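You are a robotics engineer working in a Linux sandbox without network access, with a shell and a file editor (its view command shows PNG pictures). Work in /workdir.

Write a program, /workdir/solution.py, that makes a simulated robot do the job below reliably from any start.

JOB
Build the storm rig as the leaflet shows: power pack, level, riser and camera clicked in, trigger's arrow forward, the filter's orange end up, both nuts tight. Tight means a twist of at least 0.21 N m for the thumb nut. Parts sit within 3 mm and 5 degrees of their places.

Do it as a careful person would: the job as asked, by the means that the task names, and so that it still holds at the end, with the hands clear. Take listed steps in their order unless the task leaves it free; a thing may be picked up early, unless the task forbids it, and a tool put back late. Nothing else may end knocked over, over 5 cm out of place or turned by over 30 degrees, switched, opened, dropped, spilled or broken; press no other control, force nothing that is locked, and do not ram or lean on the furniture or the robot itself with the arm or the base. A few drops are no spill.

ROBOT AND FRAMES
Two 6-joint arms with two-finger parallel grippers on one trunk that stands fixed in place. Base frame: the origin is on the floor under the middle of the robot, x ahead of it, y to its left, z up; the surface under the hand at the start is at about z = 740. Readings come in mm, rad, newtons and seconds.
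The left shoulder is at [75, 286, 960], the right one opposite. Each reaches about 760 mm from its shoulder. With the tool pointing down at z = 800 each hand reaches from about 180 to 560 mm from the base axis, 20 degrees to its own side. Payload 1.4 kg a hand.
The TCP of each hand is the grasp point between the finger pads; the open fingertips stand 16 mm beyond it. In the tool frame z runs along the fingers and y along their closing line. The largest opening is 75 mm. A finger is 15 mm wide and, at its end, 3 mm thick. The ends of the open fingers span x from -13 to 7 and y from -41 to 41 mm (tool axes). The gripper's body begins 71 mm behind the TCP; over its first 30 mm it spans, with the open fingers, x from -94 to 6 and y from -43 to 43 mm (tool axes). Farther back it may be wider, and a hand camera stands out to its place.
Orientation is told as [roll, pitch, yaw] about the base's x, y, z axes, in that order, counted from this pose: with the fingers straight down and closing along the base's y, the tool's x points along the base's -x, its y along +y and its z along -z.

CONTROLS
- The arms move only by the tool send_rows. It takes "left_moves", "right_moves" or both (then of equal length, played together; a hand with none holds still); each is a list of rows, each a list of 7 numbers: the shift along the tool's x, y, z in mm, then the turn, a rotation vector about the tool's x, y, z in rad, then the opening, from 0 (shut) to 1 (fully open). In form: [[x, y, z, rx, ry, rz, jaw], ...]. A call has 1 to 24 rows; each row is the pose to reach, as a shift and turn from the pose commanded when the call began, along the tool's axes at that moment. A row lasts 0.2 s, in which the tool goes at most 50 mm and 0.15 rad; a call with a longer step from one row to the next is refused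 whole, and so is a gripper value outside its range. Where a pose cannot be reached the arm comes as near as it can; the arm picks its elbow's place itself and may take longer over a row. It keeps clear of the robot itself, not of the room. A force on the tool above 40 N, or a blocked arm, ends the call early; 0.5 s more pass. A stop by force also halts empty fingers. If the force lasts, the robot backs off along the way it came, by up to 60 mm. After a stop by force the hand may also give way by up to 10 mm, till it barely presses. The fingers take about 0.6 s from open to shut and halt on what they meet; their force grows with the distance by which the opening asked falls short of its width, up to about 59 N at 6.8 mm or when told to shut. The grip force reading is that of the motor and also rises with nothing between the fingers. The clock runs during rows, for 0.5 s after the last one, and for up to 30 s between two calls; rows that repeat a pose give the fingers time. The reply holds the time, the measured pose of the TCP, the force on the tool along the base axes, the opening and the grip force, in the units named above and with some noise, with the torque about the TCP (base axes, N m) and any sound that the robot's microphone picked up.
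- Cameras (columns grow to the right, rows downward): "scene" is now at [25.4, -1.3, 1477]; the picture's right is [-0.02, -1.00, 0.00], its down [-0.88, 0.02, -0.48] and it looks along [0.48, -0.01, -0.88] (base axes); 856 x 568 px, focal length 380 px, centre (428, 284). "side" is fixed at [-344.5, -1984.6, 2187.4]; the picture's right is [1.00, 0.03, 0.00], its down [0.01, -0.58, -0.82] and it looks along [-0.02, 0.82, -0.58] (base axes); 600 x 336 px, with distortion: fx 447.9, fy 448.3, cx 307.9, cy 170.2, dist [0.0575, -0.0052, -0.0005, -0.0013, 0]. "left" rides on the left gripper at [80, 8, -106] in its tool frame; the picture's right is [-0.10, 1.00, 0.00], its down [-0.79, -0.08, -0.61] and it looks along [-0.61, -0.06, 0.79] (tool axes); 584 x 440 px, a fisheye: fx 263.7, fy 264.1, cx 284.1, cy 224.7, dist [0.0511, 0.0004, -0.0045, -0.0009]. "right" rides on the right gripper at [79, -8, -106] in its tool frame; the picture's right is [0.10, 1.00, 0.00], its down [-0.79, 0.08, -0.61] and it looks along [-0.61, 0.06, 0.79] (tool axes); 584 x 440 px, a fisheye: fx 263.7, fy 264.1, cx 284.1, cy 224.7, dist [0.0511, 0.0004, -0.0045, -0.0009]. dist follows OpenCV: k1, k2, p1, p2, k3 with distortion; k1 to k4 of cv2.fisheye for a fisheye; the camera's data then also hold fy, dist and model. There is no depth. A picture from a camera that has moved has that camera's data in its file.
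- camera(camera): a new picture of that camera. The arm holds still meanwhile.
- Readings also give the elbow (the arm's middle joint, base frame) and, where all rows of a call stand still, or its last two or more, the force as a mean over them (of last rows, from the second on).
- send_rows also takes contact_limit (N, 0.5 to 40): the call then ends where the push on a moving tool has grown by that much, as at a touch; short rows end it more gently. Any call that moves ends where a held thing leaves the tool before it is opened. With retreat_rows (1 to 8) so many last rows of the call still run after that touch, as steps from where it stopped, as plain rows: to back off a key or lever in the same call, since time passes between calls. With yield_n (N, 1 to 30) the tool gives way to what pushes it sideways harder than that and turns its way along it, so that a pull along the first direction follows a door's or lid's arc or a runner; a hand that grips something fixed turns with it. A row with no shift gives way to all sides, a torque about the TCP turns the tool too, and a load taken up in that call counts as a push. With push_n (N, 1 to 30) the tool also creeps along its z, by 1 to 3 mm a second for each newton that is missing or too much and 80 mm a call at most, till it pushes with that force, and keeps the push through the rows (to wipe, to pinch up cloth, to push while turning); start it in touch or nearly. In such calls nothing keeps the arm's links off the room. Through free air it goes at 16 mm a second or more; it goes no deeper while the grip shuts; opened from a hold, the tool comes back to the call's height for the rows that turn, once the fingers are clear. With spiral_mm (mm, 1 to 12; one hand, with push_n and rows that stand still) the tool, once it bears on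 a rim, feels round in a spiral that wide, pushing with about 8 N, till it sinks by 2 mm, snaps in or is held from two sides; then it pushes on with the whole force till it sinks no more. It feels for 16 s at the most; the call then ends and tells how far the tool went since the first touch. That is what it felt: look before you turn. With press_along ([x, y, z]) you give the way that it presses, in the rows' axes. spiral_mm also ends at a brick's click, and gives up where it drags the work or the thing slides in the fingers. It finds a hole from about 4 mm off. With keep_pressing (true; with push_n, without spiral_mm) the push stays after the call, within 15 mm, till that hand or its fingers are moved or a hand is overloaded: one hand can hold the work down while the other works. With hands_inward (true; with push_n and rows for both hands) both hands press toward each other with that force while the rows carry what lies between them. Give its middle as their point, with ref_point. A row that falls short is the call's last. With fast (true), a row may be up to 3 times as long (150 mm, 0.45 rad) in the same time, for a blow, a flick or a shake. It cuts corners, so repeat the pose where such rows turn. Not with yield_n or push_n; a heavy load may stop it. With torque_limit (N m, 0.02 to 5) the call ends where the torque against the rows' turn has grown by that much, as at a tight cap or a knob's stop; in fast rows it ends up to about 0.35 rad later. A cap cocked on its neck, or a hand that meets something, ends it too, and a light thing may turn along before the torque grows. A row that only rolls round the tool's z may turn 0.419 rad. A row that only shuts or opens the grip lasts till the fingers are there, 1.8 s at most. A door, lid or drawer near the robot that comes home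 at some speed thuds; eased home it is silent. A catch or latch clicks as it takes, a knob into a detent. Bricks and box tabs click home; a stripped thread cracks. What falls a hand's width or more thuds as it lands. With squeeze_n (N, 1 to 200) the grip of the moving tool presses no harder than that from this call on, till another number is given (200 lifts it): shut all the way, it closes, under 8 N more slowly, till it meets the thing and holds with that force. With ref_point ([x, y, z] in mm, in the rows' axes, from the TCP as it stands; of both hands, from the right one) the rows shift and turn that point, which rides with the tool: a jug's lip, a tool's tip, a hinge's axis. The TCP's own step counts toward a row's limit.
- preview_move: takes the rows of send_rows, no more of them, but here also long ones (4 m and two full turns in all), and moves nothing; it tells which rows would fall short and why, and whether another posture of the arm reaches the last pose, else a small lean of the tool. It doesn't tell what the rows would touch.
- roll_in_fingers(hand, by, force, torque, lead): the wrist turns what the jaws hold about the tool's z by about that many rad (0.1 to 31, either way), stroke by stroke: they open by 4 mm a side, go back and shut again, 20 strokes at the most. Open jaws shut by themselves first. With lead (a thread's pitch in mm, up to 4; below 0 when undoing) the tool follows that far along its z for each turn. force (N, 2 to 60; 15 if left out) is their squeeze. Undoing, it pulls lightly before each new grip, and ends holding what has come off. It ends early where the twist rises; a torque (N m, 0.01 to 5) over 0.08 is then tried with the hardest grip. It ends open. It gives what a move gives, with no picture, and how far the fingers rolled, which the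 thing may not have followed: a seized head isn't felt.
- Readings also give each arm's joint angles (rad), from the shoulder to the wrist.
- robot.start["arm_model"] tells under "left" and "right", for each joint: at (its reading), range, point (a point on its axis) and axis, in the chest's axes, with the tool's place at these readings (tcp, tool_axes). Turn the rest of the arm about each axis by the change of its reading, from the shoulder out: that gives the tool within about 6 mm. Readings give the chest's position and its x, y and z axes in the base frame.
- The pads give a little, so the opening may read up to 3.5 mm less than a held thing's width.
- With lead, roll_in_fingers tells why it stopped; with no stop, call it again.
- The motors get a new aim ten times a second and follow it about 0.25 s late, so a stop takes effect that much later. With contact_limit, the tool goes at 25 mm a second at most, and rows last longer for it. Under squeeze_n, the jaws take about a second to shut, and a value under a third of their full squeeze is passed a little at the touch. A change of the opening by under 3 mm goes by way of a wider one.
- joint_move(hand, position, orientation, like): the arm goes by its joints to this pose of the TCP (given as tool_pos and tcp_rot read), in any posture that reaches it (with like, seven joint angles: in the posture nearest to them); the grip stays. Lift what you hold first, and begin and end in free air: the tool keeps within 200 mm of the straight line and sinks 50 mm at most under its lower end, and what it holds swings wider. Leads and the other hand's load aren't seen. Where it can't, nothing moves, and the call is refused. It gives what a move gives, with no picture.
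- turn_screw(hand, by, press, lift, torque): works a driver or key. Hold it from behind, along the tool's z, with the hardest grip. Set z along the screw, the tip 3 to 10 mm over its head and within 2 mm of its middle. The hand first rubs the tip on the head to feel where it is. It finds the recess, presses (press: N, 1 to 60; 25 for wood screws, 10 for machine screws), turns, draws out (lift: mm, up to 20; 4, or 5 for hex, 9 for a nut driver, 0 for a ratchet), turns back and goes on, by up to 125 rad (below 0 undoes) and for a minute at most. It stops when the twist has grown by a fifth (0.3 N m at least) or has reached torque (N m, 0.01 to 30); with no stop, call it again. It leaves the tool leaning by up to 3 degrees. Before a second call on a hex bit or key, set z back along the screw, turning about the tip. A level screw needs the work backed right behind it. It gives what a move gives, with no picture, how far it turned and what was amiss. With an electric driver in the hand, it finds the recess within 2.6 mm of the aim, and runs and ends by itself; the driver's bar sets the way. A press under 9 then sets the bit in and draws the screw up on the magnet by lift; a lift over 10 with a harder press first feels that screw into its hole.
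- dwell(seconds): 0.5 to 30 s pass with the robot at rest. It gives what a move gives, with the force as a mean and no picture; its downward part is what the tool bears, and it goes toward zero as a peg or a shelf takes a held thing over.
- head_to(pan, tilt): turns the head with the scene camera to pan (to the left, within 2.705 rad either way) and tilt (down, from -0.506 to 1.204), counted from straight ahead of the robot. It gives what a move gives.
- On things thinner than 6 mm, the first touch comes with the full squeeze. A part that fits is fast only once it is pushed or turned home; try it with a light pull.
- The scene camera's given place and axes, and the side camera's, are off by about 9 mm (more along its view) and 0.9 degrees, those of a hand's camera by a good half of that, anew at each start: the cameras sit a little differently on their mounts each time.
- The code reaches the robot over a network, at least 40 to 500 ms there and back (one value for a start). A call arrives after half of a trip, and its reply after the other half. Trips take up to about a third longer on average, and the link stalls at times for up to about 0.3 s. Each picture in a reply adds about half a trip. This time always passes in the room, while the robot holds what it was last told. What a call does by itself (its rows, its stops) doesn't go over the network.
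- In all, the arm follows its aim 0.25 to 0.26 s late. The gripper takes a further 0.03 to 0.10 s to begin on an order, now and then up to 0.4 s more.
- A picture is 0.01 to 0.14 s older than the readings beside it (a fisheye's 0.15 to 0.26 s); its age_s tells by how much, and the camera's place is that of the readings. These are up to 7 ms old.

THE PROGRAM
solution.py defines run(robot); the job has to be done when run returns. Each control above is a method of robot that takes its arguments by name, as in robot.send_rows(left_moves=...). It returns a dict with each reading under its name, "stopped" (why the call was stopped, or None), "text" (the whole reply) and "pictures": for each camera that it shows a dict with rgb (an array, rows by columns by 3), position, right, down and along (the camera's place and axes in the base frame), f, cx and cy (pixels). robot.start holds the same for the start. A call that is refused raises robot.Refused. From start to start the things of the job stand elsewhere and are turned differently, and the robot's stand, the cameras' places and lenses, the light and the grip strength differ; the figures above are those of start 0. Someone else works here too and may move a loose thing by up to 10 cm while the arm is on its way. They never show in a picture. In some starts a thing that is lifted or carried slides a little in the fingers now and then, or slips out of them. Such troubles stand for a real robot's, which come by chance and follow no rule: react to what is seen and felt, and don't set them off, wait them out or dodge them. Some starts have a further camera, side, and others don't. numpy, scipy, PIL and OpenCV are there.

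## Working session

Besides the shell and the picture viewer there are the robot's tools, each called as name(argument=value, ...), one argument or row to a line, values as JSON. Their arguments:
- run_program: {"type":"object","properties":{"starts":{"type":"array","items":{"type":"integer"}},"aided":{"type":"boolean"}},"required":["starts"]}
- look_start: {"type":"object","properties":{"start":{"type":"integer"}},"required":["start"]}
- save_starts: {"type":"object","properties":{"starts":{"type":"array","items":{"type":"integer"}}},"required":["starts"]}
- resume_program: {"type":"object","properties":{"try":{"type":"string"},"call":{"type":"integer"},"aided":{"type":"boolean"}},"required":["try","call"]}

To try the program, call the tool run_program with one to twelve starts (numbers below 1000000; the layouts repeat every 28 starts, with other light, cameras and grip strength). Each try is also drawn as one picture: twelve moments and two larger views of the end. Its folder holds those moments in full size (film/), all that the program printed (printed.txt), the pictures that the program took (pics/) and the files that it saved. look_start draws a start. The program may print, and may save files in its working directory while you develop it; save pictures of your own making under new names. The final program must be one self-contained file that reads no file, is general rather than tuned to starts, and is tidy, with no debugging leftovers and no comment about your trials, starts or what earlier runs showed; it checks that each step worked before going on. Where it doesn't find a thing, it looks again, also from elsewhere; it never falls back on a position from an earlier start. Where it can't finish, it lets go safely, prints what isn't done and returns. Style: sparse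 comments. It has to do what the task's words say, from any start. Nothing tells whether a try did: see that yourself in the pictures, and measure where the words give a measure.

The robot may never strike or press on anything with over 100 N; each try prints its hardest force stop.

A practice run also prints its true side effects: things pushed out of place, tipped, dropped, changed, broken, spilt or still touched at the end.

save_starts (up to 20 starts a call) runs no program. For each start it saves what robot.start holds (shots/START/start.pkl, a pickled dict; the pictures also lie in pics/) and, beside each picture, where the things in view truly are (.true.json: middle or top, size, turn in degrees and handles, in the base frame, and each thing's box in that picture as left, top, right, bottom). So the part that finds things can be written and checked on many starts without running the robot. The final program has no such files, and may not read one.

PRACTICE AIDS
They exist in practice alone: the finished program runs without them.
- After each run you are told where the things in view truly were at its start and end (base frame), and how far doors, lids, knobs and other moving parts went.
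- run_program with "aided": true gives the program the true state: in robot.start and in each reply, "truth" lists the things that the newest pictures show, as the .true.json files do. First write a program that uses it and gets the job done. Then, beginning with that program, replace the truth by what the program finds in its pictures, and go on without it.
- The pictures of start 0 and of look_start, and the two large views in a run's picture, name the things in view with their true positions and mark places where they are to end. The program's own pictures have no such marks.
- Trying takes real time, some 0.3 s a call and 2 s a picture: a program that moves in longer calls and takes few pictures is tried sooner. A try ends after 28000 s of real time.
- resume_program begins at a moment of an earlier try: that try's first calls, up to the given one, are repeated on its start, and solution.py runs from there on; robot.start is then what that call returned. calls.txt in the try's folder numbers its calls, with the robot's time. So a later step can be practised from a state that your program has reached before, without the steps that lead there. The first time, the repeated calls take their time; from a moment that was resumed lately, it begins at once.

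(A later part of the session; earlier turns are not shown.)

View /workdir/tmp/m.png

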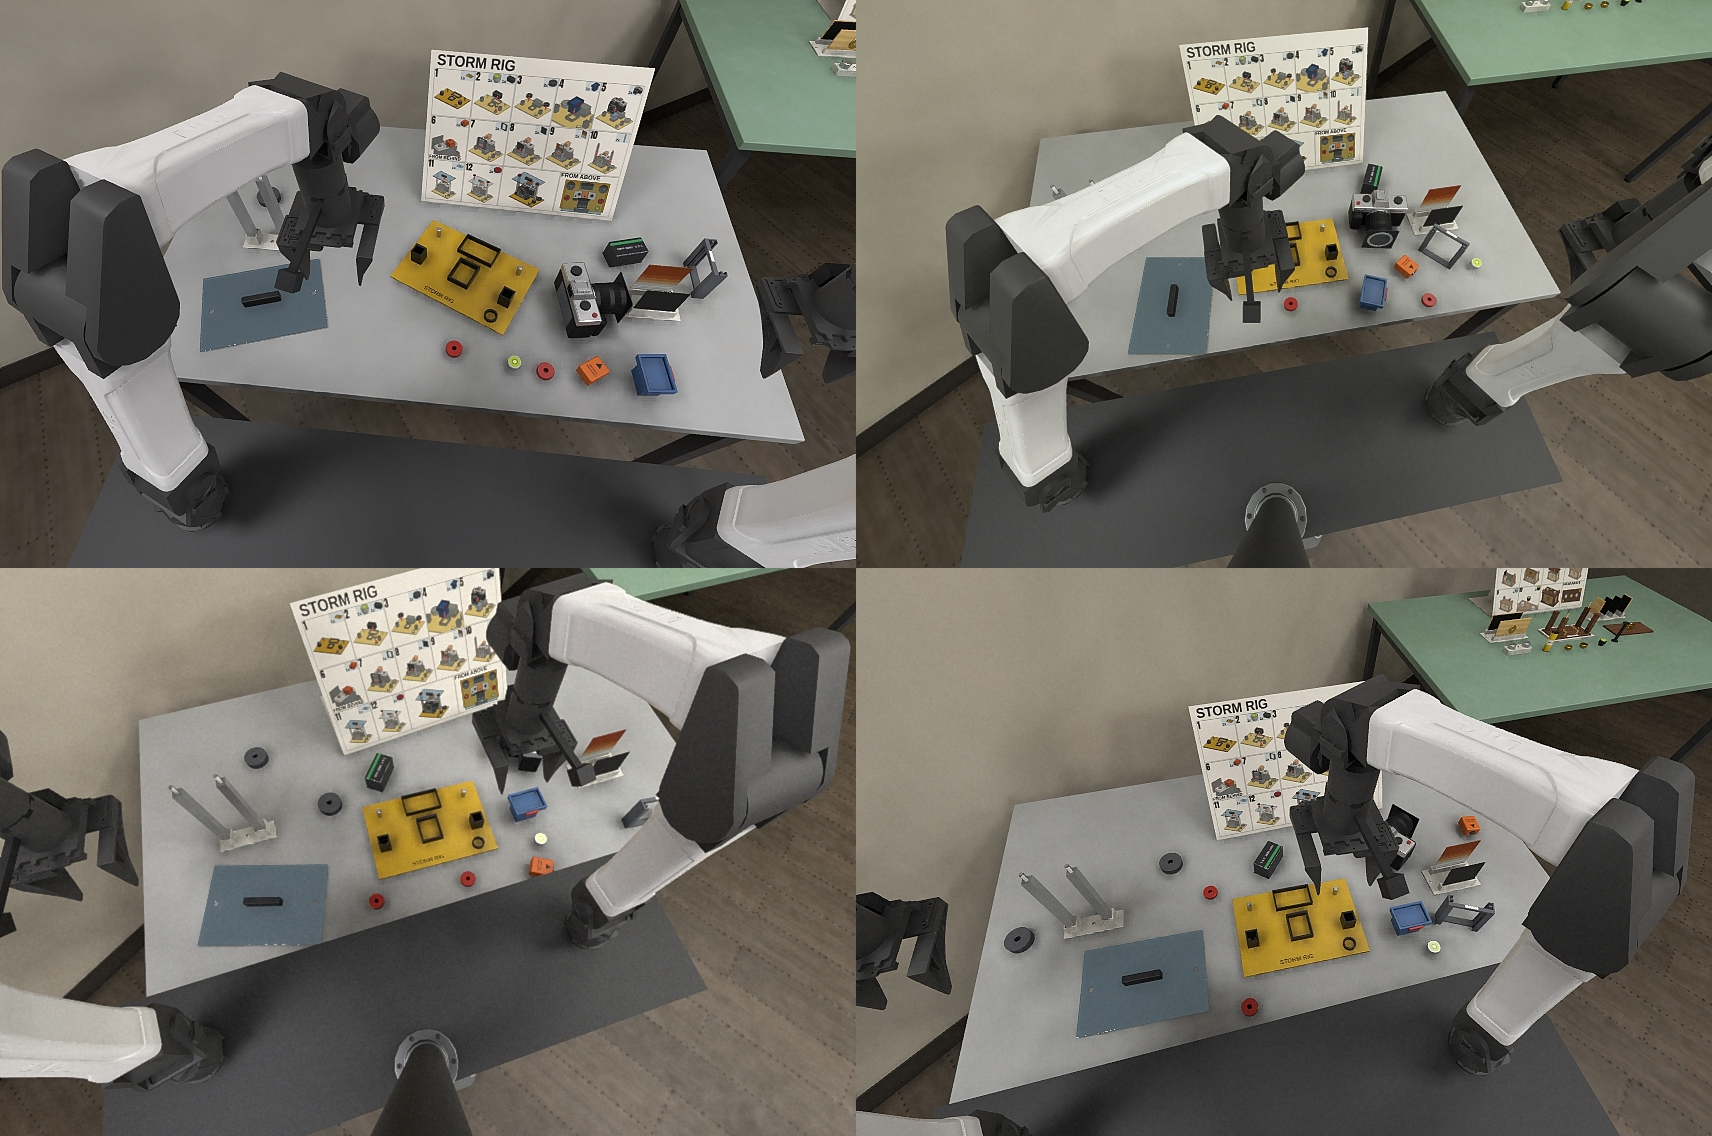

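```bash
cd /workdir && cat > tmp/c.py <<'E'
import pickle, json, glob, numpy as np, cv2
def ray(p,u,v):
    d=p['right']*(u-p['cx'])/p['f']+p['down']*(v-p['cy'])/p['f']+p['along']
    return d/np.linalg.norm(d)
def hit(p,u,v,z):
    d=ray(p,u,v); return p['position']+d*(z-p['position'][2])/d[2]
st=pickle.load(open('shots/6/start.pkl','rb')); p=st['pictures']['scene']
a=hit(p,421,200,740); b=hit(p,614,220,740); print(a,b,np.linalg.norm(a-b))
for z in range(900,1100,25):
    c=hit(p,430,50,z); d=hit(p,655,68,z); print(z,c.round(),d.round(),np.linalg.norm(c-d))
st=pickle.load(open('shots/25/start.pkl','rb')); p=st['pictures']['scene']
a=hit(p,1217-856,839-568,740); print(a)
for z in range(900,1100,25):
    c=hit(p,1189-856,705-568,z);  print(z,c.round())
E
python3 tmp/c.py
```

```text
[709.30143388  93.45263852 740.        ] [ 694.29033007 -331.22095112  740.        ] 424.93880851083804
900 [1028.  106.  900.] [1009. -402.  900.] 508.22605917478546
925 [985. 101. 925.] [ 967. -385.  925.] 486.36123129770806
950 [942.  97. 950.] [ 924. -367.  950.] 464.49640342063077
975 [899.  93. 975.] [ 882. -349.  975.] 442.6315755435535
1000 [ 856.   89. 1000.] [ 840. -332. 1000.] 420.7667476664761
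1025 [ 813.   85. 1025.] [ 798. -314. 1025.] 398.90191978939873
1050 [ 770.   80. 1050.] [ 756. -296. 1050.] 377.0370919123215
1075 [ 727.   76. 1075.] [ 714. -279. 1075.] 355.1722640352441
[615.04836664  10.7662117  740.        ]
900 [928.  18. 900.]
925 [889.  16. 925.]
950 [851.  15. 950.]
975 [813.  13. 975.]
1000 [ 774.   11. 1000.]
1025 [ 736.   10. 1025.]
1050 [ 698.    8. 1050.]
1075 [ 660.    7. 1075.]
```

```bash
cd /workdir && cat > tmp/d.py <<'E'
import pickle, numpy as np
from scipy.spatial.transform import Rotation as Rot
np.set_printoptions(precision=3,suppress=True)
for s in (0,6,13):
  st=pickle.load(open(f'shots/{s}/start.pkl','rb'))
  for side in ('left','right'):
    m=st['arm_model'][side]
    P=np.array(m['point']);A=np.array(m['axis']);at=np.array(m['at'])
    tcp=np.array(m['tcp']);R=np.array(m['tool_axes']).T
    P=P.copy();A=A.copy()
    for j in range(7):
        if j==2: continue
        r=Rot.from_rotvec(A[j]/np.linalg.norm(A[j])*(-at[j])).as_matrix()
        for k in range(j+1,7):
            P[k]=P[j]+r@(P[k]-P[j]);A[k]=r@A[k]
        tcp=P[j]+r@(tcp-P[j]);R=r@R
    print(s,side);print(np.hstack([P,A]));print(tcp);print(R)
E
python3 tmp/d.py | head -60
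cat > solution.py <<'E'
import numpy as np
from scipy.spatial.transform import Rotation as Rot
R0=np.diag([-1.,1,-1])
def rot_of(rpy): return Rot.from_euler('xyz',rpy).as_matrix()@R0
def rpy_of(R): return Rot.from_matrix(R@R0).as_euler('xyz')
def run(robot):
    a=np.array([709.3,93.5,740.]); b=np.array([694.3,-331.2,740.])
    u=(b-a)/np.linalg.norm(b-a); back=np.array([-u[1],u[0],0]); up=0.5*back+np.array([0,0,.866]); n=-0.866*back+np.array([0,0,.5])
    r=robot.joint_move(hand='left',position=[300,400,1080],orientation=[0,0,0.3]); print(r['text'])
    r=robot.joint_move(hand='right',position=[450,-250,1000],orientation=[0,-0.6,0]); print(r['text'])
    R=rot_of([0,-1.0,0])
    for v in (225,140,60):
        for s in (380,295,210,125,45):
            look=a+u*s+up*v
            p=look+n*42+up*45
            try:
                r=robot.joint_move(hand='right',position=p.tolist(),orientation=[0,-1.0,0])
                print(v,s,p.round(1),r['right_tool_pos'],r['right_tcp_rot'],r['stopped'],r['clock'],list(r['pictures']))
                r=robot.camera(camera='right')
            except robot.Refused as e: print('refused',v,s,e)
    print(r['text'])
    r=robot.send_rows(right_moves=[[0,0,-30,0,0,0,1],[0,0,-60,0,0,0,1]]); print(r['text'],list(r['pictures']),list(r))
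    r=robot.preview_move(right_moves=[[0,0,300,0,0,0,1],[0,0,600,0,0,0,1]]); print(r)
    print(dir(robot))
E
```

```text
0 left
[[ 60.    300.    -40.9     0.      0.     -1.   ]
 [ 80.021 299.938   0.     -0.      1.      0.   ]
 [ 80.021 299.938   0.      0.      0.      0.   ]
 [ 79.977 300.027 263.947  -0.      1.      0.   ]
 [ 19.896 299.914 508.954  -0.      1.     -0.   ]
 [-19.585 299.933 582.906  -1.     -0.     -0.   ]
 [ 19.907 264.589 582.928  -0.      1.      0.   ]]
[ 63.935 133.625 582.902]
[[ 1. -0.  0.]
 [ 0. -0. -1.]
 [ 0.  1. -0.]]
0 right
[[  60.    -300.     -40.9      0.       0.       1.   ]
 [  79.954 -300.008    0.      -0.       1.       0.   ]
 [  79.954 -300.008    0.       0.       0.       0.   ]
 [  80.006 -299.944  264.066   -0.       1.       0.   ]
 [  20.043 -299.944  509.037   -0.       1.       0.   ]
 [ -19.528 -299.998  582.999    1.       0.       0.   ]
 [  20.056 -264.661  583.037   -0.       1.       0.   ]]
[  63.972 -133.631  583.069]
[[ 1.  0. -0.]
 [ 0.  0.  1.]
 [ 0. -1.  0.]]
6 left
[[ 60.    300.    -40.9     0.      0.     -1.   ]
 [ 80.061 299.947  -0.      0.      1.      0.   ]
 [ 80.061 299.947  -0.      0.      0.      0.   ]
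 [ 80.044 299.98  263.942   0.      1.      0.   ]
 [ 20.    300.034 508.943   0.      1.     -0.   ]
 [-19.423 300.014 582.929  -1.      0.      0.   ]
 [ 20.065 264.694 582.953   0.      1.      0.   ]]
[ 64.049 133.654 582.881]
[[ 1.  0. -0.]
 [-0. -0. -1.]
 [-0.  1. -0.]]
6 right
[[  60.    -300.     -40.9      0.       0.       1.   ]
 [  79.982 -300.031   -0.      -0.       1.       0.   ]
 [  79.982 -300.031   -0.       0.       0.       0.   ]
 [  80.031 -299.972  264.02    -0.       1.       0.   ]
 [  20.03  -300.031  508.992   -0.       1.       0.   ]
 [ -19.499 -299.992  583.006    1.       0.      -0.   ]
 [  19.999 -264.698  583.074   -0.       1.       0.   ]]
[  63.989 -133.623  583.016]
[[ 1. -0. -0.]
 [ 0.  0.  1.]
 [-0. -1.  0.]]
13 left
[[ 60.    300.    -40.9     0.      0.     -1.   ]
 [ 79.99  299.953  -0.     -0.      1.      0.   ]
 [ 79.99  299.953  -0.      0.      0.      0.   ]
 [ 79.972 300.007 264.048  -0.      1.      0.   ]
 [ 20.004 299.995 509.077  -0.      1.     -0.   ]
 [-19.512 299.955 583.085  -1.     -0.     -0.   ]
 [ 20.097 264.668 583.105  -0.      1.      0.   ]]
[ 64.056 133.653 583.081]
[[ 1.  0.  0.]
 [ 0. -0. -1.]
 [-0.  1. -0.]]
```

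run_program(
  starts=[6],
)

```text
start 6: the program crashed; ended at 0 s after 1 calls; force stops 0; side effects: none; picture: runs/003_start6/film.png
truly, at the start (base frame, mm): ground plate middle [518.0, -23.0, 760.0], turned -115.0 degrees; lightning trigger middle [330.0, -255.0, 755.0], turned 34.0 degrees; filter holder middle [552.0, -481.0, 781.0], turned 0.0 degrees; square dark filter middle [464.0, -380.0, 782.0], turned -90.0 degrees; tall graduated filter middle [505.0, -380.0, 795.0], turned -90.0 degrees; round weight middle [669.0, 264.0, 748.0], turned 43.0 degrees; round weight middle [674.0, 426.0, 748.0], turned 68.0 degrees; roof post middle [555.0, 420.0, 847.0], turned -90.0 degrees; roof post middle [555.0, 350.0, 847.0], turned -90.0 degrees; rain roof middle [413.0, 362.0, 752.0], turned -72.0 degrees; camera riser middle [324.0, -351.0, 766.0], turned -84.0 degrees; power pack middle [593.0, -345.0, 760.0], turned 106.0 degrees; bubble level middle [332.0, -119.0, 750.0], turned 54.0 degrees; silver camera middle [460.0, -259.0, 788.0], turned 9.0 degrees; thumb nut middle [324.0, -174.0, 747.0], turned -109.0 degrees; thumb nut middle [350.0, -11.0, 747.0], turned 38.0 degrees
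truly, at the end (base frame, mm): ground plate middle [518.0, -23.0, 760.0], turned -115.0 degrees; lightning trigger middle [330.0, -255.0, 755.0], turned 34.0 degrees; filter holder middle [552.0, -481.0, 781.0], turned 0.0 degrees; square dark filter middle [464.0, -380.0, 782.0], turned -90.0 degrees; tall graduated filter middle [505.0, -380.0, 795.0], turned -90.0 degrees; round weight middle [669.0, 264.0, 748.0], turned 43.0 degrees; round weight middle [674.0, 426.0, 748.0], turned 68.0 degrees; roof post middle [555.0, 420.0, 847.0], turned -90.0 degrees; roof post middle [555.0, 350.0, 847.0], turned -90.0 degrees; rain roof middle [413.0, 362.0, 752.0], turned -72.0 degrees; camera riser middle [324.0, -351.0, 766.0], turned -84.0 degrees; power pack middle [593.0, -345.0, 760.0], turned 106.0 degrees; bubble level middle [332.0, -119.0, 750.0], turned 54.0 degrees; silver camera middle [460.0, -259.0, 788.0], turned 9.0 degrees; thumb nut middle [324.0, -174.0, 747.0], turned -109.0 degrees; thumb nut middle [350.0, -11.0, 747.0], turned 38.0 degrees
Traceback (most recent call last):
  File "solution.py", line 9, in run
    r=robot.joint_move(hand='left',position=[300,400,1080],orientation=[0,0,0.3]); print(r['text'])
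Refused: it found no way there; nothing moved
```

```bash
cd /workdir && cat > kin.py <<'E'
import numpy as np
from scipy.spatial.transform import Rotation as Rot
R0=np.diag([-1.,1,-1])
def Rx(a): c,s=np.cos(a),np.sin(a); return np.array([[1,0,0],[0,c,-s],[0,s,c]])
def Ry(a): c,s=np.cos(a),np.sin(a); return np.array([[c,0,s],[0,1,0],[-s,0,c]])
def Rz(a): c,s=np.cos(a),np.sin(a); return np.array([[c,-s,0],[s,c,0],[0,0,1]])
def rot_of(rpy): return Rot.from_euler('xyz',rpy).as_matrix()@R0
def rpy_of(R): return Rot.from_matrix(R@R0).as_euler('xyz')
LIM=np.array([[-2.583,3.019],[-1.536,2.059],[.035,3.054],[-1.536,1.536],[.035,3.107],[-2.059,2.059]])
SG={'left':-1,'right':1}
def zero(s): return np.array([[1.,0,0],[0,0,s],[0,-s,0]])
def fk(hand,q):
    s=SG[hand]; A=Rz(s*q[0]); o=np.array([60,-300.*s,960])
    sh=o+A@[20,0,0]; el=sh+A@Ry(q[1])@[0,0,264]; w1=el+A@Ry(q[1]+q[2])@[-60,0,245]
    B=A@Ry(q[1]+q[2]+q[3]); w=w1+B@[0,0,74]; R=B@Rx(s*q[4])@Ry(q[5])@zero(s)
    return w+R@[44,0,166.4],R,(sh,el,w1,w)
def ik(hand,p,R):
    s=SG[hand]; w=p-R@[44,0,166.4]-[60,-300.*s,960]
    a=np.arctan2(w[1],w[0]); M=Rz(-a)@R@zero(s).T
    q5=np.arccos(np.clip(M[1,1],-1,1))
    phi=np.arctan2(s*M[0,1],s*M[2,1])%(2*np.pi); q6=np.arctan2(s*M[1,0],-s*M[1,2])
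    r=np.hypot(w[0],w[1])-20-74*np.sin(phi); z=w[2]-74*np.cos(phi)
    L2=np.hypot(60,245); off=np.arctan2(60,245); c=(r*r+z*z-264**2-L2**2)/(2*264*L2)
    if abs(c)>1: return None,-(abs(c)-1)-.01
    e=np.arccos(c); q2=np.arctan2(r,z)-np.arctan2(L2*np.sin(e),264+L2*c); q3=e+off
    q=np.array([s*a,q2,q3,phi-q2-q3,q5,q6])
    return q,min((q-LIM[:,0]).min(),(LIM[:,1]-q).min(),e)
E
cat > tmp/e.py <<'E'
import sys; sys.path.insert(0,'.')
from kin import *
import pickle
np.set_printoptions(precision=3,suppress=True)
for s in (0,13,19,25):
  st=pickle.load(open(f'shots/{s}/start.pkl','rb'))
  for h in ('left','right'):
    q=np.delete(st[h+'_joint angles'],2); p,R,_=fk(h,q)
    print(p-st[h+'_tool_pos'],rpy_of(R)-st[h+'_tcp_rot'],ik(h,np.array(st[h+'_tool_pos']),rot_of(st[h+'_tcp_rot']))[0]-q)
a=np.array([709.3,93.5,740.]); b=np.array([694.3,-331.2,740.])
u=(b-a)/np.linalg.norm(b-a); back=np.array([-u[1],u[0],0]); up=0.5*back+np.array([0,0,.866]); n=-0.866*back+np.array([0,0,.5])
for v in (225,140,60):
    for s in (380,295,210,125,45):
        p=a+u*s+up*v+n*42+up*45
        print(v,s,p,ik('right',p,rot_of([0,-1.0,0]))[1],ik('left',p,rot_of([0,-1.0,0]))[1])
E
python3 tmp/e.py
```

```text
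[ 0.003  0.135 -0.349] [-0.     0.002 -0.   ] [ 0.001 -0.    -0.001  0.001  0.001  0.001]
[ 0.074 -0.18   0.071] [-0.     0.001  0.   ] [ 0.001 -0.001  0.001 -0.001  0.     0.001]
[-0.894 -0.016 -0.188] [ 0.001  0.002 -0.001] [-0.001 -0.    -0.001 -0.001  0.001 -0.   ]
[-0.104  0.034 -0.227] [-0.001 -0.001  0.001] [ 0.     0.001 -0.002  0.002  0.     0.001]
[-0.099  0.25  -0.69 ] [ 0.001  0.    -0.001] [-0.    -0.    -0.003  0.002 -0.     0.001]
[ 0.193 -0.246 -0.501] [ 0.001 -0.001 -0.   ] [ 0.    -0.002  0.     0.001  0.001  0.   ]
[-0.408  0.434 -0.059] [0.001 0.002 0.   ] [ 0.001 -0.001  0.    -0.001 -0.001  0.001]
[0.276 0.355 0.073] [ 0.001 -0.001  0.   ] [-0.    -0.     0.001  0.001  0.    -0.   ]
225 380 [ 794.454 -289.744  994.82 ] -0.47189880456172206 -2.8997275322542384
225 295 [ 797.454 -204.797  994.82 ] -0.5572286761666656 -2.266304517415279
225 210 [ 800.454 -119.85   994.82 ] -0.7417382338679648 -1.7391526448761498
225 125 [803.454 -34.903 994.82 ] -1.026710877029262 -1.3168230819497306
225 45 [806.278  45.047 994.82 ] -1.3881494047987093 -1.013610372567644
140 380 [ 751.98  -288.244  921.21 ] 0.3126839752309458 -2.359986818335259
140 295 [ 754.98  -203.297  921.21 ] -0.045848331879965835 -1.7291559422495009
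140 210 [ 757.981 -118.35   921.21 ] -0.22827851413309475 -1.2049425691251103
140 125 [760.981 -33.403 921.21 ] -0.5104584516579405 -0.7857041495260497
140 45 [763.805  46.547 921.21 ] -0.868981410913426 -0.4852727771195682
60 380 [ 712.005 -286.832  851.93 ] 0.9639961547044951 -1.9491237974329232
60 295 [ 715.005 -201.885  851.93 ] 0.8586905947453745 -1.3208512950886206
60 210 [ 718.006 -116.938  851.93 ] 0.5853880767103176 -0.7996545369606651
60 125 [721.006 -31.991 851.93 ] -0.12258135352441467 -0.3836993829713742
60 45 [723.83   47.959 851.93 ] -0.4779624623984502 -0.08630614313056871
```

```bash
cd /workdir && cat > tmp/c.py <<'E'
import pickle, json, glob, numpy as np, cv2
from PIL import Image
ims=[]
for s in [8,16]:
    st=pickle.load(open(f'shots/{s}/start.pkl','rb'))
    ims.append(st['pictures']['scene']['rgb'])
Image.fromarray(np.hstack(ims)).save('tmp/m.png')
E
python3 tmp/c.py
```

```text
(no output)
```

View /workdir/tmp/m.png

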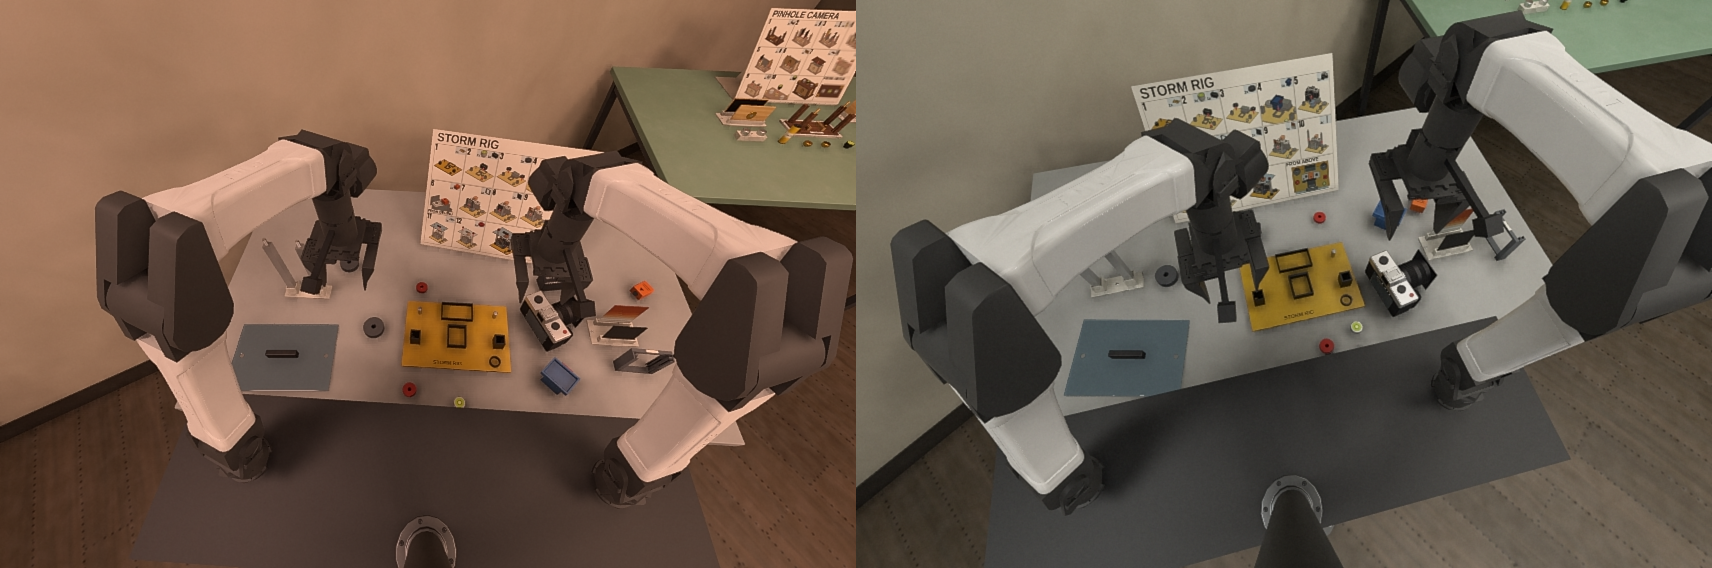

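```bash
cd /workdir && cat > tmp/c.py <<'E'
import pickle, json, glob, numpy as np, cv2
def ray(p,u,v):
    d=p['right']*(u-p['cx'])/p['f']+p['down']*(v-p['cy'])/p['f']+p['along']
    return d/np.linalg.norm(d)
def hit(p,u,v,z):
    d=ray(p,u,v); return p['position']+d*(z-p['position'][2])/d[2]
st=pickle.load(open('shots/16/start.pkl','rb')); p=st['pictures']['scene']
print(hit(p,1338-856,192,740),hit(p,1175-856,222,740),hit(p,1131-856,86,997),hit(p,1332-856,54,997))
for s in range(28):
    st=pickle.load(open(f'shots/{s}/start.pkl','rb'))
    o=[]
    for c in ('scene','left','right'):
        im=st['pictures'][c]['rgb']; g=cv2.cvtColor(im,cv2.COLOR_RGB2GRAY).astype(np.float32)
        o.append((c,im.reshape(-1,3).mean(0).round().astype(int).tolist(),round(float(np.percentile(np.abs(cv2.Laplacian(g,cv2.CV_32F)),99.5))),round(float(np.median(np.abs(cv2.Laplacian(g,cv2.CV_32F))))),st['pictures'][c]['f']))
    print(s,o)
E
python3 tmp/c.py
```

```text
[ 600.88970296 -284.43839683  740.        ] [596.73732175 132.02902629 740.        ] [745.47505812 137.99115772 997.        ] [ 758.81143958 -281.54027694  997.        ]
0 [('scene', [100, 98, 90], 241, 2, 379.9), ('left', [97, 90, 76], 60, 3, 263.7), ('right', [114, 108, 96], 167, 3, 263.7)]
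1 [('scene', [117, 114, 106], 98, 3, 345.8), ('left', [105, 100, 91], 83, 2, 263.7), ('right', [123, 120, 105], 49, 2, 263.7)]
2 [('scene', [98, 94, 89], 170, 2, 405.1), ('left', [111, 104, 95], 39, 2, 263.7), ('right', [95, 89, 80], 110, 4, 263.7)]
3 [('scene', [135, 122, 107], 291, 3, 392.1), ('left', [111, 102, 89], 63, 4, 263.7), ('right', [115, 108, 96], 181, 3, 263.7)]
4 [('scene', [105, 104, 93], 177, 2, 344.1), ('left', [110, 105, 92], 59, 3, 263.7), ('right', [113, 104, 88], 140, 3, 263.7)]
5 [('scene', [114, 112, 102], 193, 3, 378.4), ('left', [107, 102, 91], 110, 5, 263.7), ('right', [109, 103, 91], 86, 6, 263.7)]
6 [('scene', [109, 106, 101], 237, 3, 441.0), ('left', [98, 100, 95], 65, 3, 263.7), ('right', [89, 90, 86], 65, 5, 263.7)]
7 [('scene', [95, 92, 89], 202, 5, 341.1), ('left', [88, 86, 83], 52, 5, 263.7), ('right', [103, 102, 100], 62, 3, 263.7)]
8 [('scene', [122, 91, 72], 125, 2, 334.1), ('left', [134, 126, 115], 62, 2, 263.7), ('right', [117, 110, 102], 112, 2, 263.7)]
9 [('scene', [89, 89, 80], 215, 3, 353.8), ('left', [93, 89, 81], 55, 4, 263.7), ('right', [103, 110, 104], 72, 3, 263.7)]
10 [('scene', [109, 104, 97], 102, 3, 341.4), ('left', [98, 93, 88], 94, 4, 263.7), ('right', [95, 94, 89], 56, 6, 263.7)]
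11 [('scene', [95, 98, 95], 102, 3, 374.3), ('left', [94, 95, 90], 57, 5, 263.7), ('right', [114, 112, 106], 66, 2, 263.7)]
12 [('scene', [126, 116, 102], 123, 5, 435.7), ('left', [112, 104, 90], 70, 3, 263.7), ('right', [128, 119, 104], 169, 4, 263.7)]
13 [('scene', [108, 105, 95], 182, 3, 370.3), ('left', [108, 102, 89], 41, 4, 263.7), ('right', [102, 99, 90], 70, 3, 263.7)]
14 [('scene', [109, 106, 95], 239, 5, 352.3), ('left', [100, 96, 85], 40, 5, 263.7), ('right', [117, 114, 99], 158, 4, 263.7)]
15 [('scene', [103, 95, 90], 133, 6, 391.1), ('left', [93, 91, 89], 62, 4, 263.7), ('right', [94, 92, 87], 76, 5, 263.7)]
16 [('scene', [99, 94, 84], 91, 3, 364.3), ('left', [103, 101, 90], 73, 3, 263.7), ('right', [112, 105, 92], 42, 4, 263.7)]
17 [('scene', [133, 129, 117], 258, 3, 375.1), ('left', [114, 109, 97], 38, 2, 263.7), ('right', [121, 115, 101], 105, 3, 263.7)]
18 [('scene', [106, 99, 89], 120, 3, 327.1), ('left', [115, 92, 76], 61, 2, 263.7), ('right', [120, 115, 102], 129, 3, 263.7)]
19 [('scene', [108, 100, 87], 185, 3, 339.1), ('left', [123, 112, 96], 63, 4, 263.7), ('right', [114, 107, 94], 47, 2, 263.7)]
20 [('scene', [124, 122, 109], 126, 3, 378.4), ('left', [111, 106, 91], 101, 5, 263.7), ('right', [110, 104, 91], 32, 2, 263.7)]
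21 [('scene', [118, 114, 105], 117, 5, 387.3), ('left', [103, 103, 95], 129, 4, 263.7), ('right', [112, 107, 96], 73, 4, 263.7)]
22 [('scene', [107, 107, 102], 214, 2, 427.4), ('left', [110, 110, 104], 52, 2, 263.7), ('right', [88, 89, 82], 63, 4, 263.7)]
23 [('scene', [115, 110, 95], 151, 6, 422.0), ('left', [106, 103, 90], 54, 4, 263.7), ('right', [115, 114, 102], 106, 3, 263.7)]
24 [('scene', [93, 89, 79], 138, 3, 384.1), ('left', [91, 87, 77], 55, 2, 263.7), ('right', [115, 107, 91], 133, 4, 263.7)]
25 [('scene', [113, 110, 101], 238, 4, 386.5), ('left', [125, 122, 112], 80, 4, 263.7), ('right', [115, 110, 103], 74, 5, 263.7)]
26 [('scene', [108, 103, 92], 120, 2, 366.0), ('left', [99, 94, 85], 68, 3, 263.7), ('right', [93, 92, 82], 42, 4, 263.7)]
27 [('scene', [106, 102, 95], 113, 2, 349.0), ('left', [121, 114, 103], 84, 3, 263.7), ('right', [114, 108, 95], 152, 6, 263.7)]
```

```bash
cd /workdir && cat kin.py > solution.py && cat >> solution.py <<'E'
def ray(p,u,v):
    d=p['right']*(u-p['cx'])/p['f']+p['down']*(v-p['cy'])/p['f']+p['along']
    return d/np.linalg.norm(d)
def hit(p,u,v,z):
    d=ray(p,u,v); return p['position']+d*(z-p['position'][2])/d[2]
def run(robot):
    p=robot.start['pictures']['scene']
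    tl=hit(p,368,84,997); tr=hit(p,567,70,997); print(tl,tr)
    u=(tr-tl)/np.linalg.norm(tr-tl); back=np.array([-u[1],u[0],0]); up=0.5*back+np.array([0,0,.866]); n=-0.866*back+np.array([0,0,.5])
    a=tl-297*up
    r=robot.joint_move(hand='left',position=[200,400,980],orientation=[0,0,0.5]); print(r['text'])
    r=robot.joint_move(hand='right',position=[450,-250,1000],orientation=[0,-0.6,0]); print(r['text'])
    for v in (225,140,60):
        for s in (380,295,210,125,45):
            look=a+u*s+up*v
            done=False
            for d in (45,60,80,100,120,150):
              for yaw in (0,.2,.4,.6):
                R=rot_of([0,-1.05,yaw])
                p=look-R[:,2]*d-R[:,0]*40
                if ik('right',p,R)[1]>.1 and (p-a)@n>40: done=True; break
              if done: break
            try:
                r=robot.joint_move(hand='right',position=p.tolist(),orientation=[0,-1.05,yaw])
                print(v,s,d,yaw,p.round(1),r['right_tool_pos'],r['right_tcp_rot'],r['stopped'],r['clock'],list(r['pictures']))
                r=robot.camera(camera='right')
            except robot.Refused as e: print('refused',v,s,e)
    print(r['text'])
    r=robot.send_rows(right_moves=[[0,0,-30,0,0,0,1],[0,0,-60,0,0,0,1]]); print(r['text'],list(r['pictures']),list(r))
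    r=robot.preview_move(right_moves=[[0,0,300,0,0,0,1],[0,0,600,0,0,0,1]]); print(r)
    print(dir(robot))
E
```

```text
(no output)
```

run_program(
  starts=[0],
  aided=true,
)

```text
start 0: the program ran to its end; ended at 25 s after 34 calls; force stops 0; side effects: none; picture: runs/004_start0/film.png
truly, at the start (base frame, mm): ground plate middle [381.0, -42.0, 760.0], turned -95.0 degrees; lightning trigger middle [240.0, -184.0, 755.0], turned 68.0 degrees; filter holder middle [346.0, -419.0, 781.0], turned -78.0 degrees; square dark filter middle [414.0, -430.0, 782.0], turned -90.0 degrees; tall graduated filter middle [455.0, -430.0, 795.0], turned -90.0 degrees; round weight middle [693.0, 200.0, 748.0], turned -71.0 degrees; round weight middle [562.0, -13.0, 748.0], turned 179.0 degrees; roof post middle [505.0, 370.0, 847.0], turned -90.0 degrees; roof post middle [505.0, 300.0, 847.0], turned -90.0 degrees; rain roof middle [352.0, 261.0, 752.0], turned -88.0 degrees; camera riser middle [569.0, -380.0, 766.0], turned 99.0 degrees; power pack middle [575.0, -196.0, 760.0], turned -81.0 degrees; bubble level middle [235.0, -101.0, 750.0], turned -37.0 degrees; silver camera middle [446.0, -267.0, 788.0], turned 100.0 degrees; thumb nut middle [501.0, 212.0, 747.0], turned 5.0 degrees; thumb nut middle [238.0, 5.0, 747.0], turned -110.0 degrees
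truly, at the end (base frame, mm): ground plate middle [381.0, -42.0, 760.0], turned -95.0 degrees; lightning trigger middle [240.0, -184.0, 755.0], turned 68.0 degrees; filter holder middle [346.0, -419.0, 781.0], turned -78.0 degrees; square dark filter middle [414.0, -430.0, 782.0], turned -90.0 degrees; tall graduated filter middle [455.0, -430.0, 795.0], turned -90.0 degrees; round weight middle [693.0, 200.0, 748.0], turned -71.0 degrees; round weight middle [562.0, -13.0, 748.0], turned 179.0 degrees; roof post middle [505.0, 370.0, 847.0], turned -90.0 degrees; roof post middle [505.0, 300.0, 847.0], turned -90.0 degrees; rain roof middle [352.0, 261.0, 752.0], turned -88.0 degrees; camera riser middle [569.0, -380.0, 766.0], turned 99.0 degrees; power pack middle [575.0, -196.0, 760.0], turned -81.0 degrees; bubble level middle [235.0, -101.0, 750.0], turned -37.0 degrees; silver camera middle [416.0, -286.0, 788.0], turned 84.0 degrees; thumb nut middle [501.0, 212.0, 747.0], turned 5.0 degrees; thumb nut middle [238.0, 5.0, 747.0], turned -110.0 degrees
_top_z': [740.0, 770.0]}, {'name': 'filter holder', 'centre': [346.0, -419.0, 781.0], 'size': [84.0, 23.0, 83.0], 'yaw': -78.0, 'tilt': 0, 'foot_top_z': [740.0, 823.0]}, {'name': 'square dark filter', 'centre': [414.0, -430.0, 782.0], 'size': [75.0, 2.0, 75.0], 'yaw': -90.0, 'tilt': 2, 'foot_top_z': [745.0, 820.0]}, {'name': 'tall graduated filter', 'centre': [455.0, -430.0, 795.0], 'size': [75.0, 2.0, 100.0], 'yaw': -90.0, 'tilt': 2, 'foot_top_z': [745.0, 845.0]}, {'name': 'round weight', 'centre': [693.0, 200.0, 748.0], 'size': [50.0, 50.0, 16.0], 'yaw': -71.0, 'tilt': 0, 'foot_top_z': [740.0, 756.0]}, {'name': 'round weight', 'centre': [562.0, -13.0, 748.0], 'size': [50.0, 50.0, 16.0], 'yaw': 179.0, 'tilt':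 0, 'foot_top_z': [740.0, 756.0]}, {'name': 'roof post', 'centre': [505.0, 370.0, 847.0], 'size': [16.0, 16.0, 204.0], 'yaw': -90.0, 'tilt': 0, 'foot_top_z': [745.0, 949.0]}, {'name': 'roof post', 'centre': [505.0, 300.0, 847.0], 'size': [16.0, 16.0, 204.0], 'yaw': -90.0, 'tilt': 0, 'foot_top_z': [745.0, 949.0]}, {'name': 'rain roof', 'centre': [352.0, 261.0, 752.0], 'size': [230.0, 160.0, 24.0], 'yaw': -88.0, 'tilt': 0, 'foot_top_z': [740.0, 764.0]}, {'name': 'camera riser', 'centre': [569.0, -380.0, 766.0], 'size': [52.0, 66.0, 52.0], 'yaw': 99.0, 'tilt': 0, 'foot_top_z': [740.0, 792.0]}, {'name': 'power pack', 'centre': [575.0, -196.0, 760.0], 'size': [71.0, 39.0, 40.0], 'yaw': -81.0, 'tilt': 0, 'foot_top_z': [740.0, 780.0]}, {'name': 'bubble level', 'centre': [235.0, -101.0, 750.0], 'size': [25.0, 25.0, 19.0], 'yaw': -37.0, 'tilt': 0, 'foot_top_z': [740.0, 759.0]}, {'name': 'silver camera', 'centre': [416.0, -286.0, 788.0], 'size': [124.0, 104.0, 97.0], 'yaw': 84.0, 'tilt': 0, 'foot_top_z': [740.0, 837.0]}, {'name': 'thumb nut', 'centre': [238.0, 5.0, 747.0], 'size': [30.0, 30.0, 14.0], 'yaw': -110.0, 'tilt': 0, 'foot_top_z': [740.0, 754.0]}, {'name': 'leaflet', 'centre': [736.0, -107.0, 873.0], 'size': [420.0, 193.0, 265.0], 'yaw': -85.0, 'tilt': 0, 'foot_top_z': [740.0, 1005.0]}], 'pictures': {}}
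['Refused', '__class__', '__delattr__', '__dict__', '__dir__', '__doc__', '__eq__', '__firstlineno__', '__format__', '__ge__', '__getattr__', '__getattribute__', '__getstate__', '__gt__', '__hash__', '__init__', '__init_subclass__', '__le__', '__lt__', '__module__', '__ne__', '__new__', '__reduce__', '__reduce_ex__', '__repr__', '__setattr__', '__sizeof__', '__static_attributes__', '__str__', '__subclasshook__', '__weakref__', '_answer', '_n', 'start']
```

```bash
cd /workdir && cut -c1-400 runs/004_start0/printed.txt; ls runs/004_start0 runs/004_start0/pics | head -60; head -20 runs/004_start0/calls.txt | cut -c1-200
```

```text
[754.51091801 106.54881046 997.        ] [ 793.62875664 -306.31668483  997.        ]
clock: 1.7
left_tool_pos: [200.7, 400.8, 980.4]
left_tcp_rot: [0.0, -0.003, 0.505]
left_wrist_force: [1.2, 0.1, 1.2]
left_ft_torque: [0.01, 0.01, 0.03]
left_grip_width: 75.0
left_gripper_force: 0.2
left_joint angles: [-0.597, -0.215, 0.0, 2.014, 1.339, 1.571, -0.094]
left_elbow: [30.0, 279.9, 1217.9]
right_tool_pos: [347.4, -186.5, 958.5]
right_tcp_rot: [0.007, 0.0, 0.003]
right_wrist_force: [0.1, -1.3, 0.6]
right_ft_torque: [0.01, 0.02, -0.01]
right_grip_width: 75.0
right_gripper_force: 0.0
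right_joint angles: [0.326, 0.3, 0.0, 1.564, 1.276, 1.564, 0.323]
right_elbow: [152.8, -267.9, 1211.9]
chest position: [-0.2, 0.1, 959.8]
chest axes: [[1.0, 0.0001, 0.0], [-0.0001, 1.0, 0.0], [0.0, 0.0, 1.0]]
head pan, tilt: [-0.019, 1.068]
clock: 2.8
left_tool_pos: [200.3, 400.9, 980.4]
left_tcp_rot: [0.002, -0.003, 0.503]
left_wrist_force: [1.7, 0.6, 0.6]
left_ft_torque: [0.03, 0.0, 0.02]
left_grip_width: 75.0
left_gripper_force: 0.1
left_joint angles: [-0.599, -0.215, 0.0, 2.014, 1.339, 1.571, -0.096]
left_elbow: [30.0, 279.2, 1217.9]
right_tool_pos: [449.5, -249.2, 999.2]
right_tcp_rot: [0.004, -0.595, -0.003]
right_wrist_force: [1.6, 0.1, 1.7]
right_ft_torque: [0.0, 0.06, 0.01]
right_grip_width: 75.0
right_gripper_force: 0.0
right_joint angles: [0.15, 0.087, 0.0, 1.723, 0.742, 1.655, 0.127]
right_elbow: [102.9, -293.1, 1223.0]
chest position: [-0.2, 0.1, 959.8]
chest axes: [[1.0, 0.0, 0.0], [0.0, 1.0, 0.0], [0.0, 0.0, 1.0]]
head pan, tilt: [-0.019, 1.068]
225 380 45 0 [ 735.4 -275.2  991.7] [734.5, -275.9, 995.9] [0.005, -1.051, -0.009] None 4.4 []
225 295 45 0 [ 727.4 -190.5  991.7] [727.6, -190.7, 994.0] [0.0, -1.054, 0.009] None 5.7 []
225 210 60 0 [ 706.3 -105.9  999.2] [705.8, -106.5, 994.9] [-0.011, -1.037, 0.018] None 7.0 []
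225 125 80 0.4 [ 684.9  -40.6 1009.2] [685.2, -41.9, 1005.6] [0.005, -1.045, 0.386] None 8.2 []
225 45 150 0.2 [ 614.9   36.5 1044. ] [615.7, 36.6, 1044.6] [0.002, -1.051, 0.208] None 9.5 []
140 380 45 0 [ 693.1 -279.2  918.1] [693.8, -278.8, 921.3] [0.011, -1.061, -0.01] None 11.3 []
140 295 45 0 [ 685.1 -194.5  918.1] [685.9, -194.5, 920.5] [0.005, -1.059, 0.003] None 12.6 []
140 210 45 0 [ 677.  -109.9  918.1] [677.5, -109.9, 919.9] [0.007, -1.056, 0.003] None 13.8 []
140 125 45 0 [669.  -25.3 918.1] [669.1, -25.1, 919.9] [0.007, -1.054, 0.004] None 15.1 []
140 45 45 0.2 [661.9  50.5 918.1] [660.1, 48.4, 911.4] [-0.016, -1.035, 0.204] None 16.5 []
60 380 45 0 [ 653.3 -282.9  848.8] [653.5, -283.6, 847.6] [0.008, -1.059, -0.014] None 18.4 []
60 295 45 0 [ 645.2 -198.3  848.8] [646.0, -198.8, 851.1] [0.0, -1.058, 0.008] None 19.7 []
60 210 45 0 [ 637.2 -113.7  848.8] [637.7, -113.7, 851.3] [0.002, -1.056, 0.007] None 21.0 []
60 125 45 0 [629.2 -29.1 848.8] [629.5, -28.9, 850.7] [0.004, -1.054, 0.007] None 22.2 []
60 45 45 0 [621.7  50.6 848.8] [622.0, 51.2, 850.9] [0.001, -1.051, 0.007] None 23.6 []
taken
clock: 24.9
left_tool_pos: [200.3, 400.2, 980.2]
left_tcp_rot: [0.002, -0.002, 0.499]
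left_wrist_force: [0.5, 1.1, 0.6]
left_ft_torque: [0.0, 0.0, 0.0]
left_grip_width: 75.0
left_gripper_force: 0.0
left_joint angles: [-0.595, -0.216, 0.0, 2.016, 1.339, 1.573, -0.094]
left_elbow: [30.0, 279.2, 1217.9]
right_tool_pos: [568.1, 49.9, 875.8]
right_tcp_rot: [-0.011, -1.044, 0.019]
right_wrist_force: [4.2, 3.1, -0.7]
right_ft_torque: [-0.01, -0.04, 0.05]
right_grip_width: 75.0
right_gripper_force: 0.1
right_joint angles: [0.735, 0.887, 0.0, 1.262, 0.084, 2.183, 0.415]
right_elbow: [227.1, -149.1, 1127.0]
right joints allow a turn about the tool's z of: [1.571, -2.443]
chest position: [-0.2, 0.1, 959.8]
chest axes: [[1.0, 0.0, 0.0], [0.0, 1.0, 0.0], [0.0, 0.0, 1.0]]
head pan, tilt: [-0.019, 1.068] [] ['stopped', 'text', 'clock', 'left_tool_pos', 'left_tcp_rot', 'left_wrist_force', 'left_ft_torque', 'left_grip_width', 'left_gripper_force', 'left_joint angles', 'left_elbow', 'right_tool_pos', 'right_tcp_rot', 'right_wrist_force', 'right_ft_torque', 'right_grip_width', 'right_gripper_force', 'right_joint angles', 'right_elbow', "right joints allow a turn about t
{'stopped': None, 'text': 'right hand would fall short: row 1, 2 (row 1: the arm is stretched; short by 189.0 mm and 0.0 rad; no clear posture reaches the last pose from here)', 'right hand would fall short': 'row 1, 2 (row 1: the arm is stretched; short by 189.0 mm and 0.0 rad; no clear posture reaches the last pose from here)', 'truth': [{'name': 'ground plate', 'centre': [381.0, -42.0, 760.0], 
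['Refused', '__class__', '__delattr__', '__dict__', '__dir__', '__doc__', '__eq__', '__firstlineno__', '__format__', '__ge__', '__getattr__', '__getattribute__', '__getstate__', '__gt__', '__hash__', '__init__', '__init_subclass__', '__le__', '__lt__', '__module__', '__ne__', '__new__', '__reduce__', '__reduce_ex__', '__repr__', '__setattr__', '__sizeof__', '__static_attributes__', '__str__', '__s
runs/004_start0:
calls.txt
film
film.png
pics
printed.txt
solution.py

runs/004_start0/pics:
000_left.json
000_left.png
000_right.json
000_right.png
000_scene.json
000_scene.png
000_side.json
000_side.png
004_right.json
004_right.png
007_right.json
007_right.png
009_right.json
009_right.png
011_right.json
011_right.png
013_right.json
013_right.png
016_right.json
016_right.png
018_right.json
018_right.png
020_right.json
020_right.png
022_right.json
022_right.png
025_right.json
025_right.png
027_right.json
027_right.png
029_right.json
029_right.png
031_right.json
031_right.png
034_right.json
034_right.png
036_right.json
036_right.png
1 1.7 s joint_move
2 2.8 s joint_move
3 4.4 s joint_move
4 4.6 s camera
5 5.7 s joint_move
6 5.8 s camera
7 7.0 s joint_move
8 7.1 s camera
9 8.2 s joint_move
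10 8.4 s camera
11 9.5 s joint_move
12 9.7 s camera
13 11.3 s joint_move
14 11.5 s camera
15 12.6 s joint_move
16 12.7 s camera
17 13.8 s joint_move
18 14.0 s camera
19 15.1 s joint_move
20 15.3 s camera
```

View /workdir/runs/004_start0/film.png

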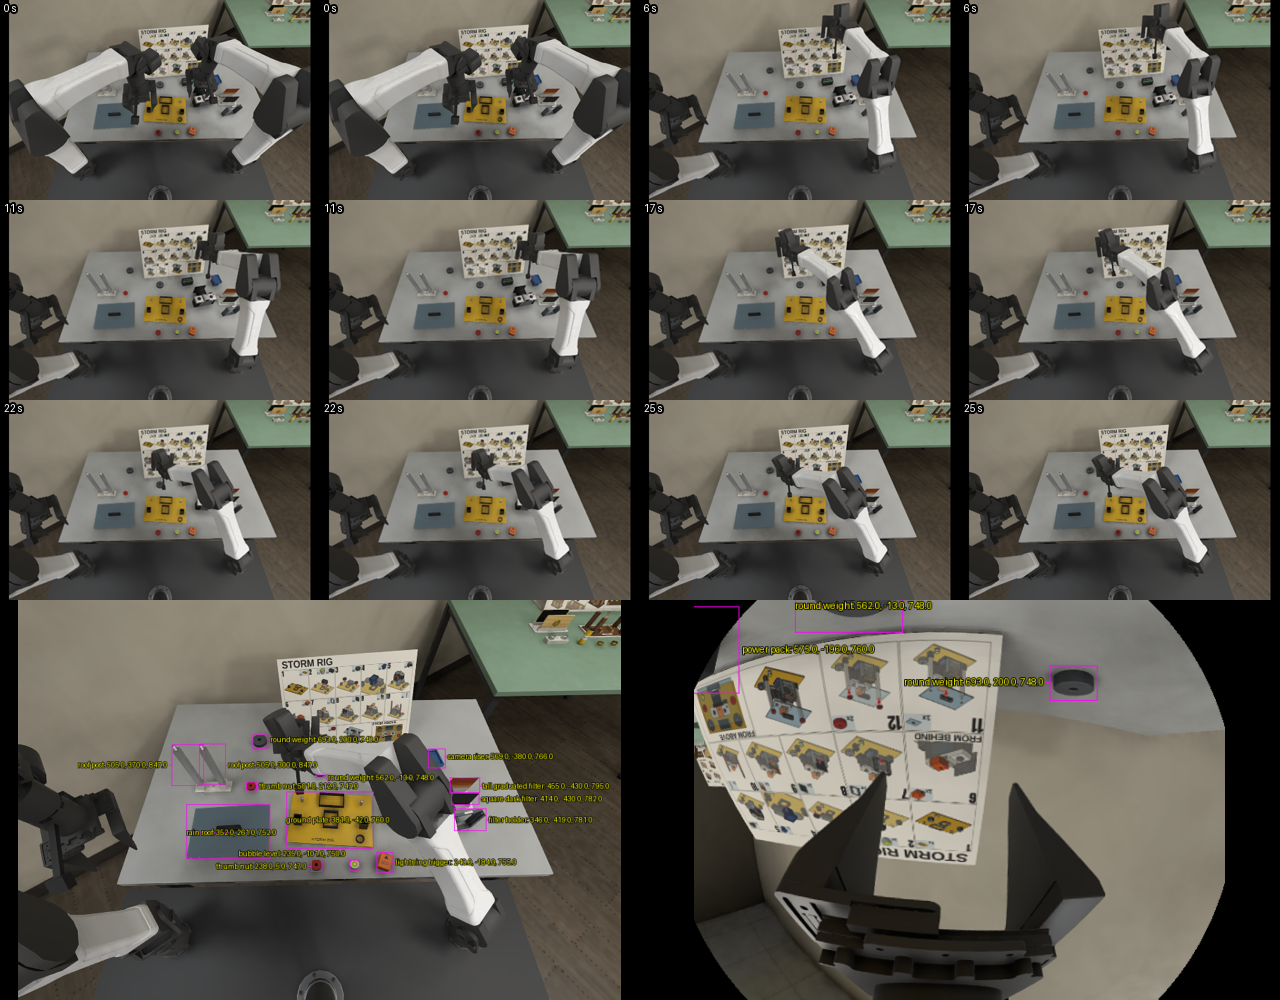

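```bash
cd /workdir && cat > vis.py <<'E'
import numpy as np, cv2, json
from PIL import Image
def load(path):
    p=json.load(open(path+'.json')); p={k:(np.array(v) if isinstance(v,list) else v) for k,v in p.items()}
    p['rgb']=np.array(Image.open(path+'.png').convert('RGB')); return p
def project(p,X):
    X=np.asarray(X,float); d=X-p['position']; x=d@p['right'];y=d@p['down'];z=d@p['along']
    if p.get('model')=='fisheye':
        r=np.hypot(x,y)+1e-9; t=np.arctan2(r,z); k=p['dist']; t2=t*t; td=t*(1+t2*(k[0]+t2*(k[1]+t2*(k[2]+t2*k[3]))))
        return np.stack([p['cx']+p['f']*td*x/r,p['cy']+p['fy']*td*y/r],-1)
    return np.stack([p['cx']+p['f']*x/z,p['cy']+p['f']*y/z],-1)
def rect(p,o,u,v,w,h,s):
    X=o+np.arange(int(w*s))[None,:,None]/s*u+np.arange(int(h*s))[:,None,None]/s*v
    uv=project(p,X).astype(np.float32)
    return cv2.remap(p['rgb'],uv[...,0],uv[...,1],cv2.INTER_CUBIC)
E
cat > tmp/f.py <<'E'
import sys; sys.path.insert(0,'.')
from vis import *
import glob
tl=np.array([754.5,106.5,997]);tr=np.array([793.6,-306.3,997])
u=(tr-tl)/np.linalg.norm(tr-tl); back=np.array([-u[1],u[0],0]); up=0.5*back+np.array([0,0,.866]); a=tl-297*up
fs=sorted(glob.glob('runs/004_start0/pics/0*_right.png'))[1:]
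k=0;rows=[]
for v in (225,140,60):
    row=[]
    for s in (380,295,210,125,45):
        p=load(fs[k][:-4]);k+=1
        row.append(rect(p,a+u*(s-55)+up*(v+45),u,-up,110,110,5))
    rows.append(row[::-1])
Image.fromarray(np.vstack([np.hstack(r[:3]) for r in rows])).save('tmp/m.png')
Image.fromarray(np.vstack([np.hstack(r[3:]) for r in rows])).save('tmp/m2.png')
E
python3 tmp/f.py
```

```text
(no output)
```

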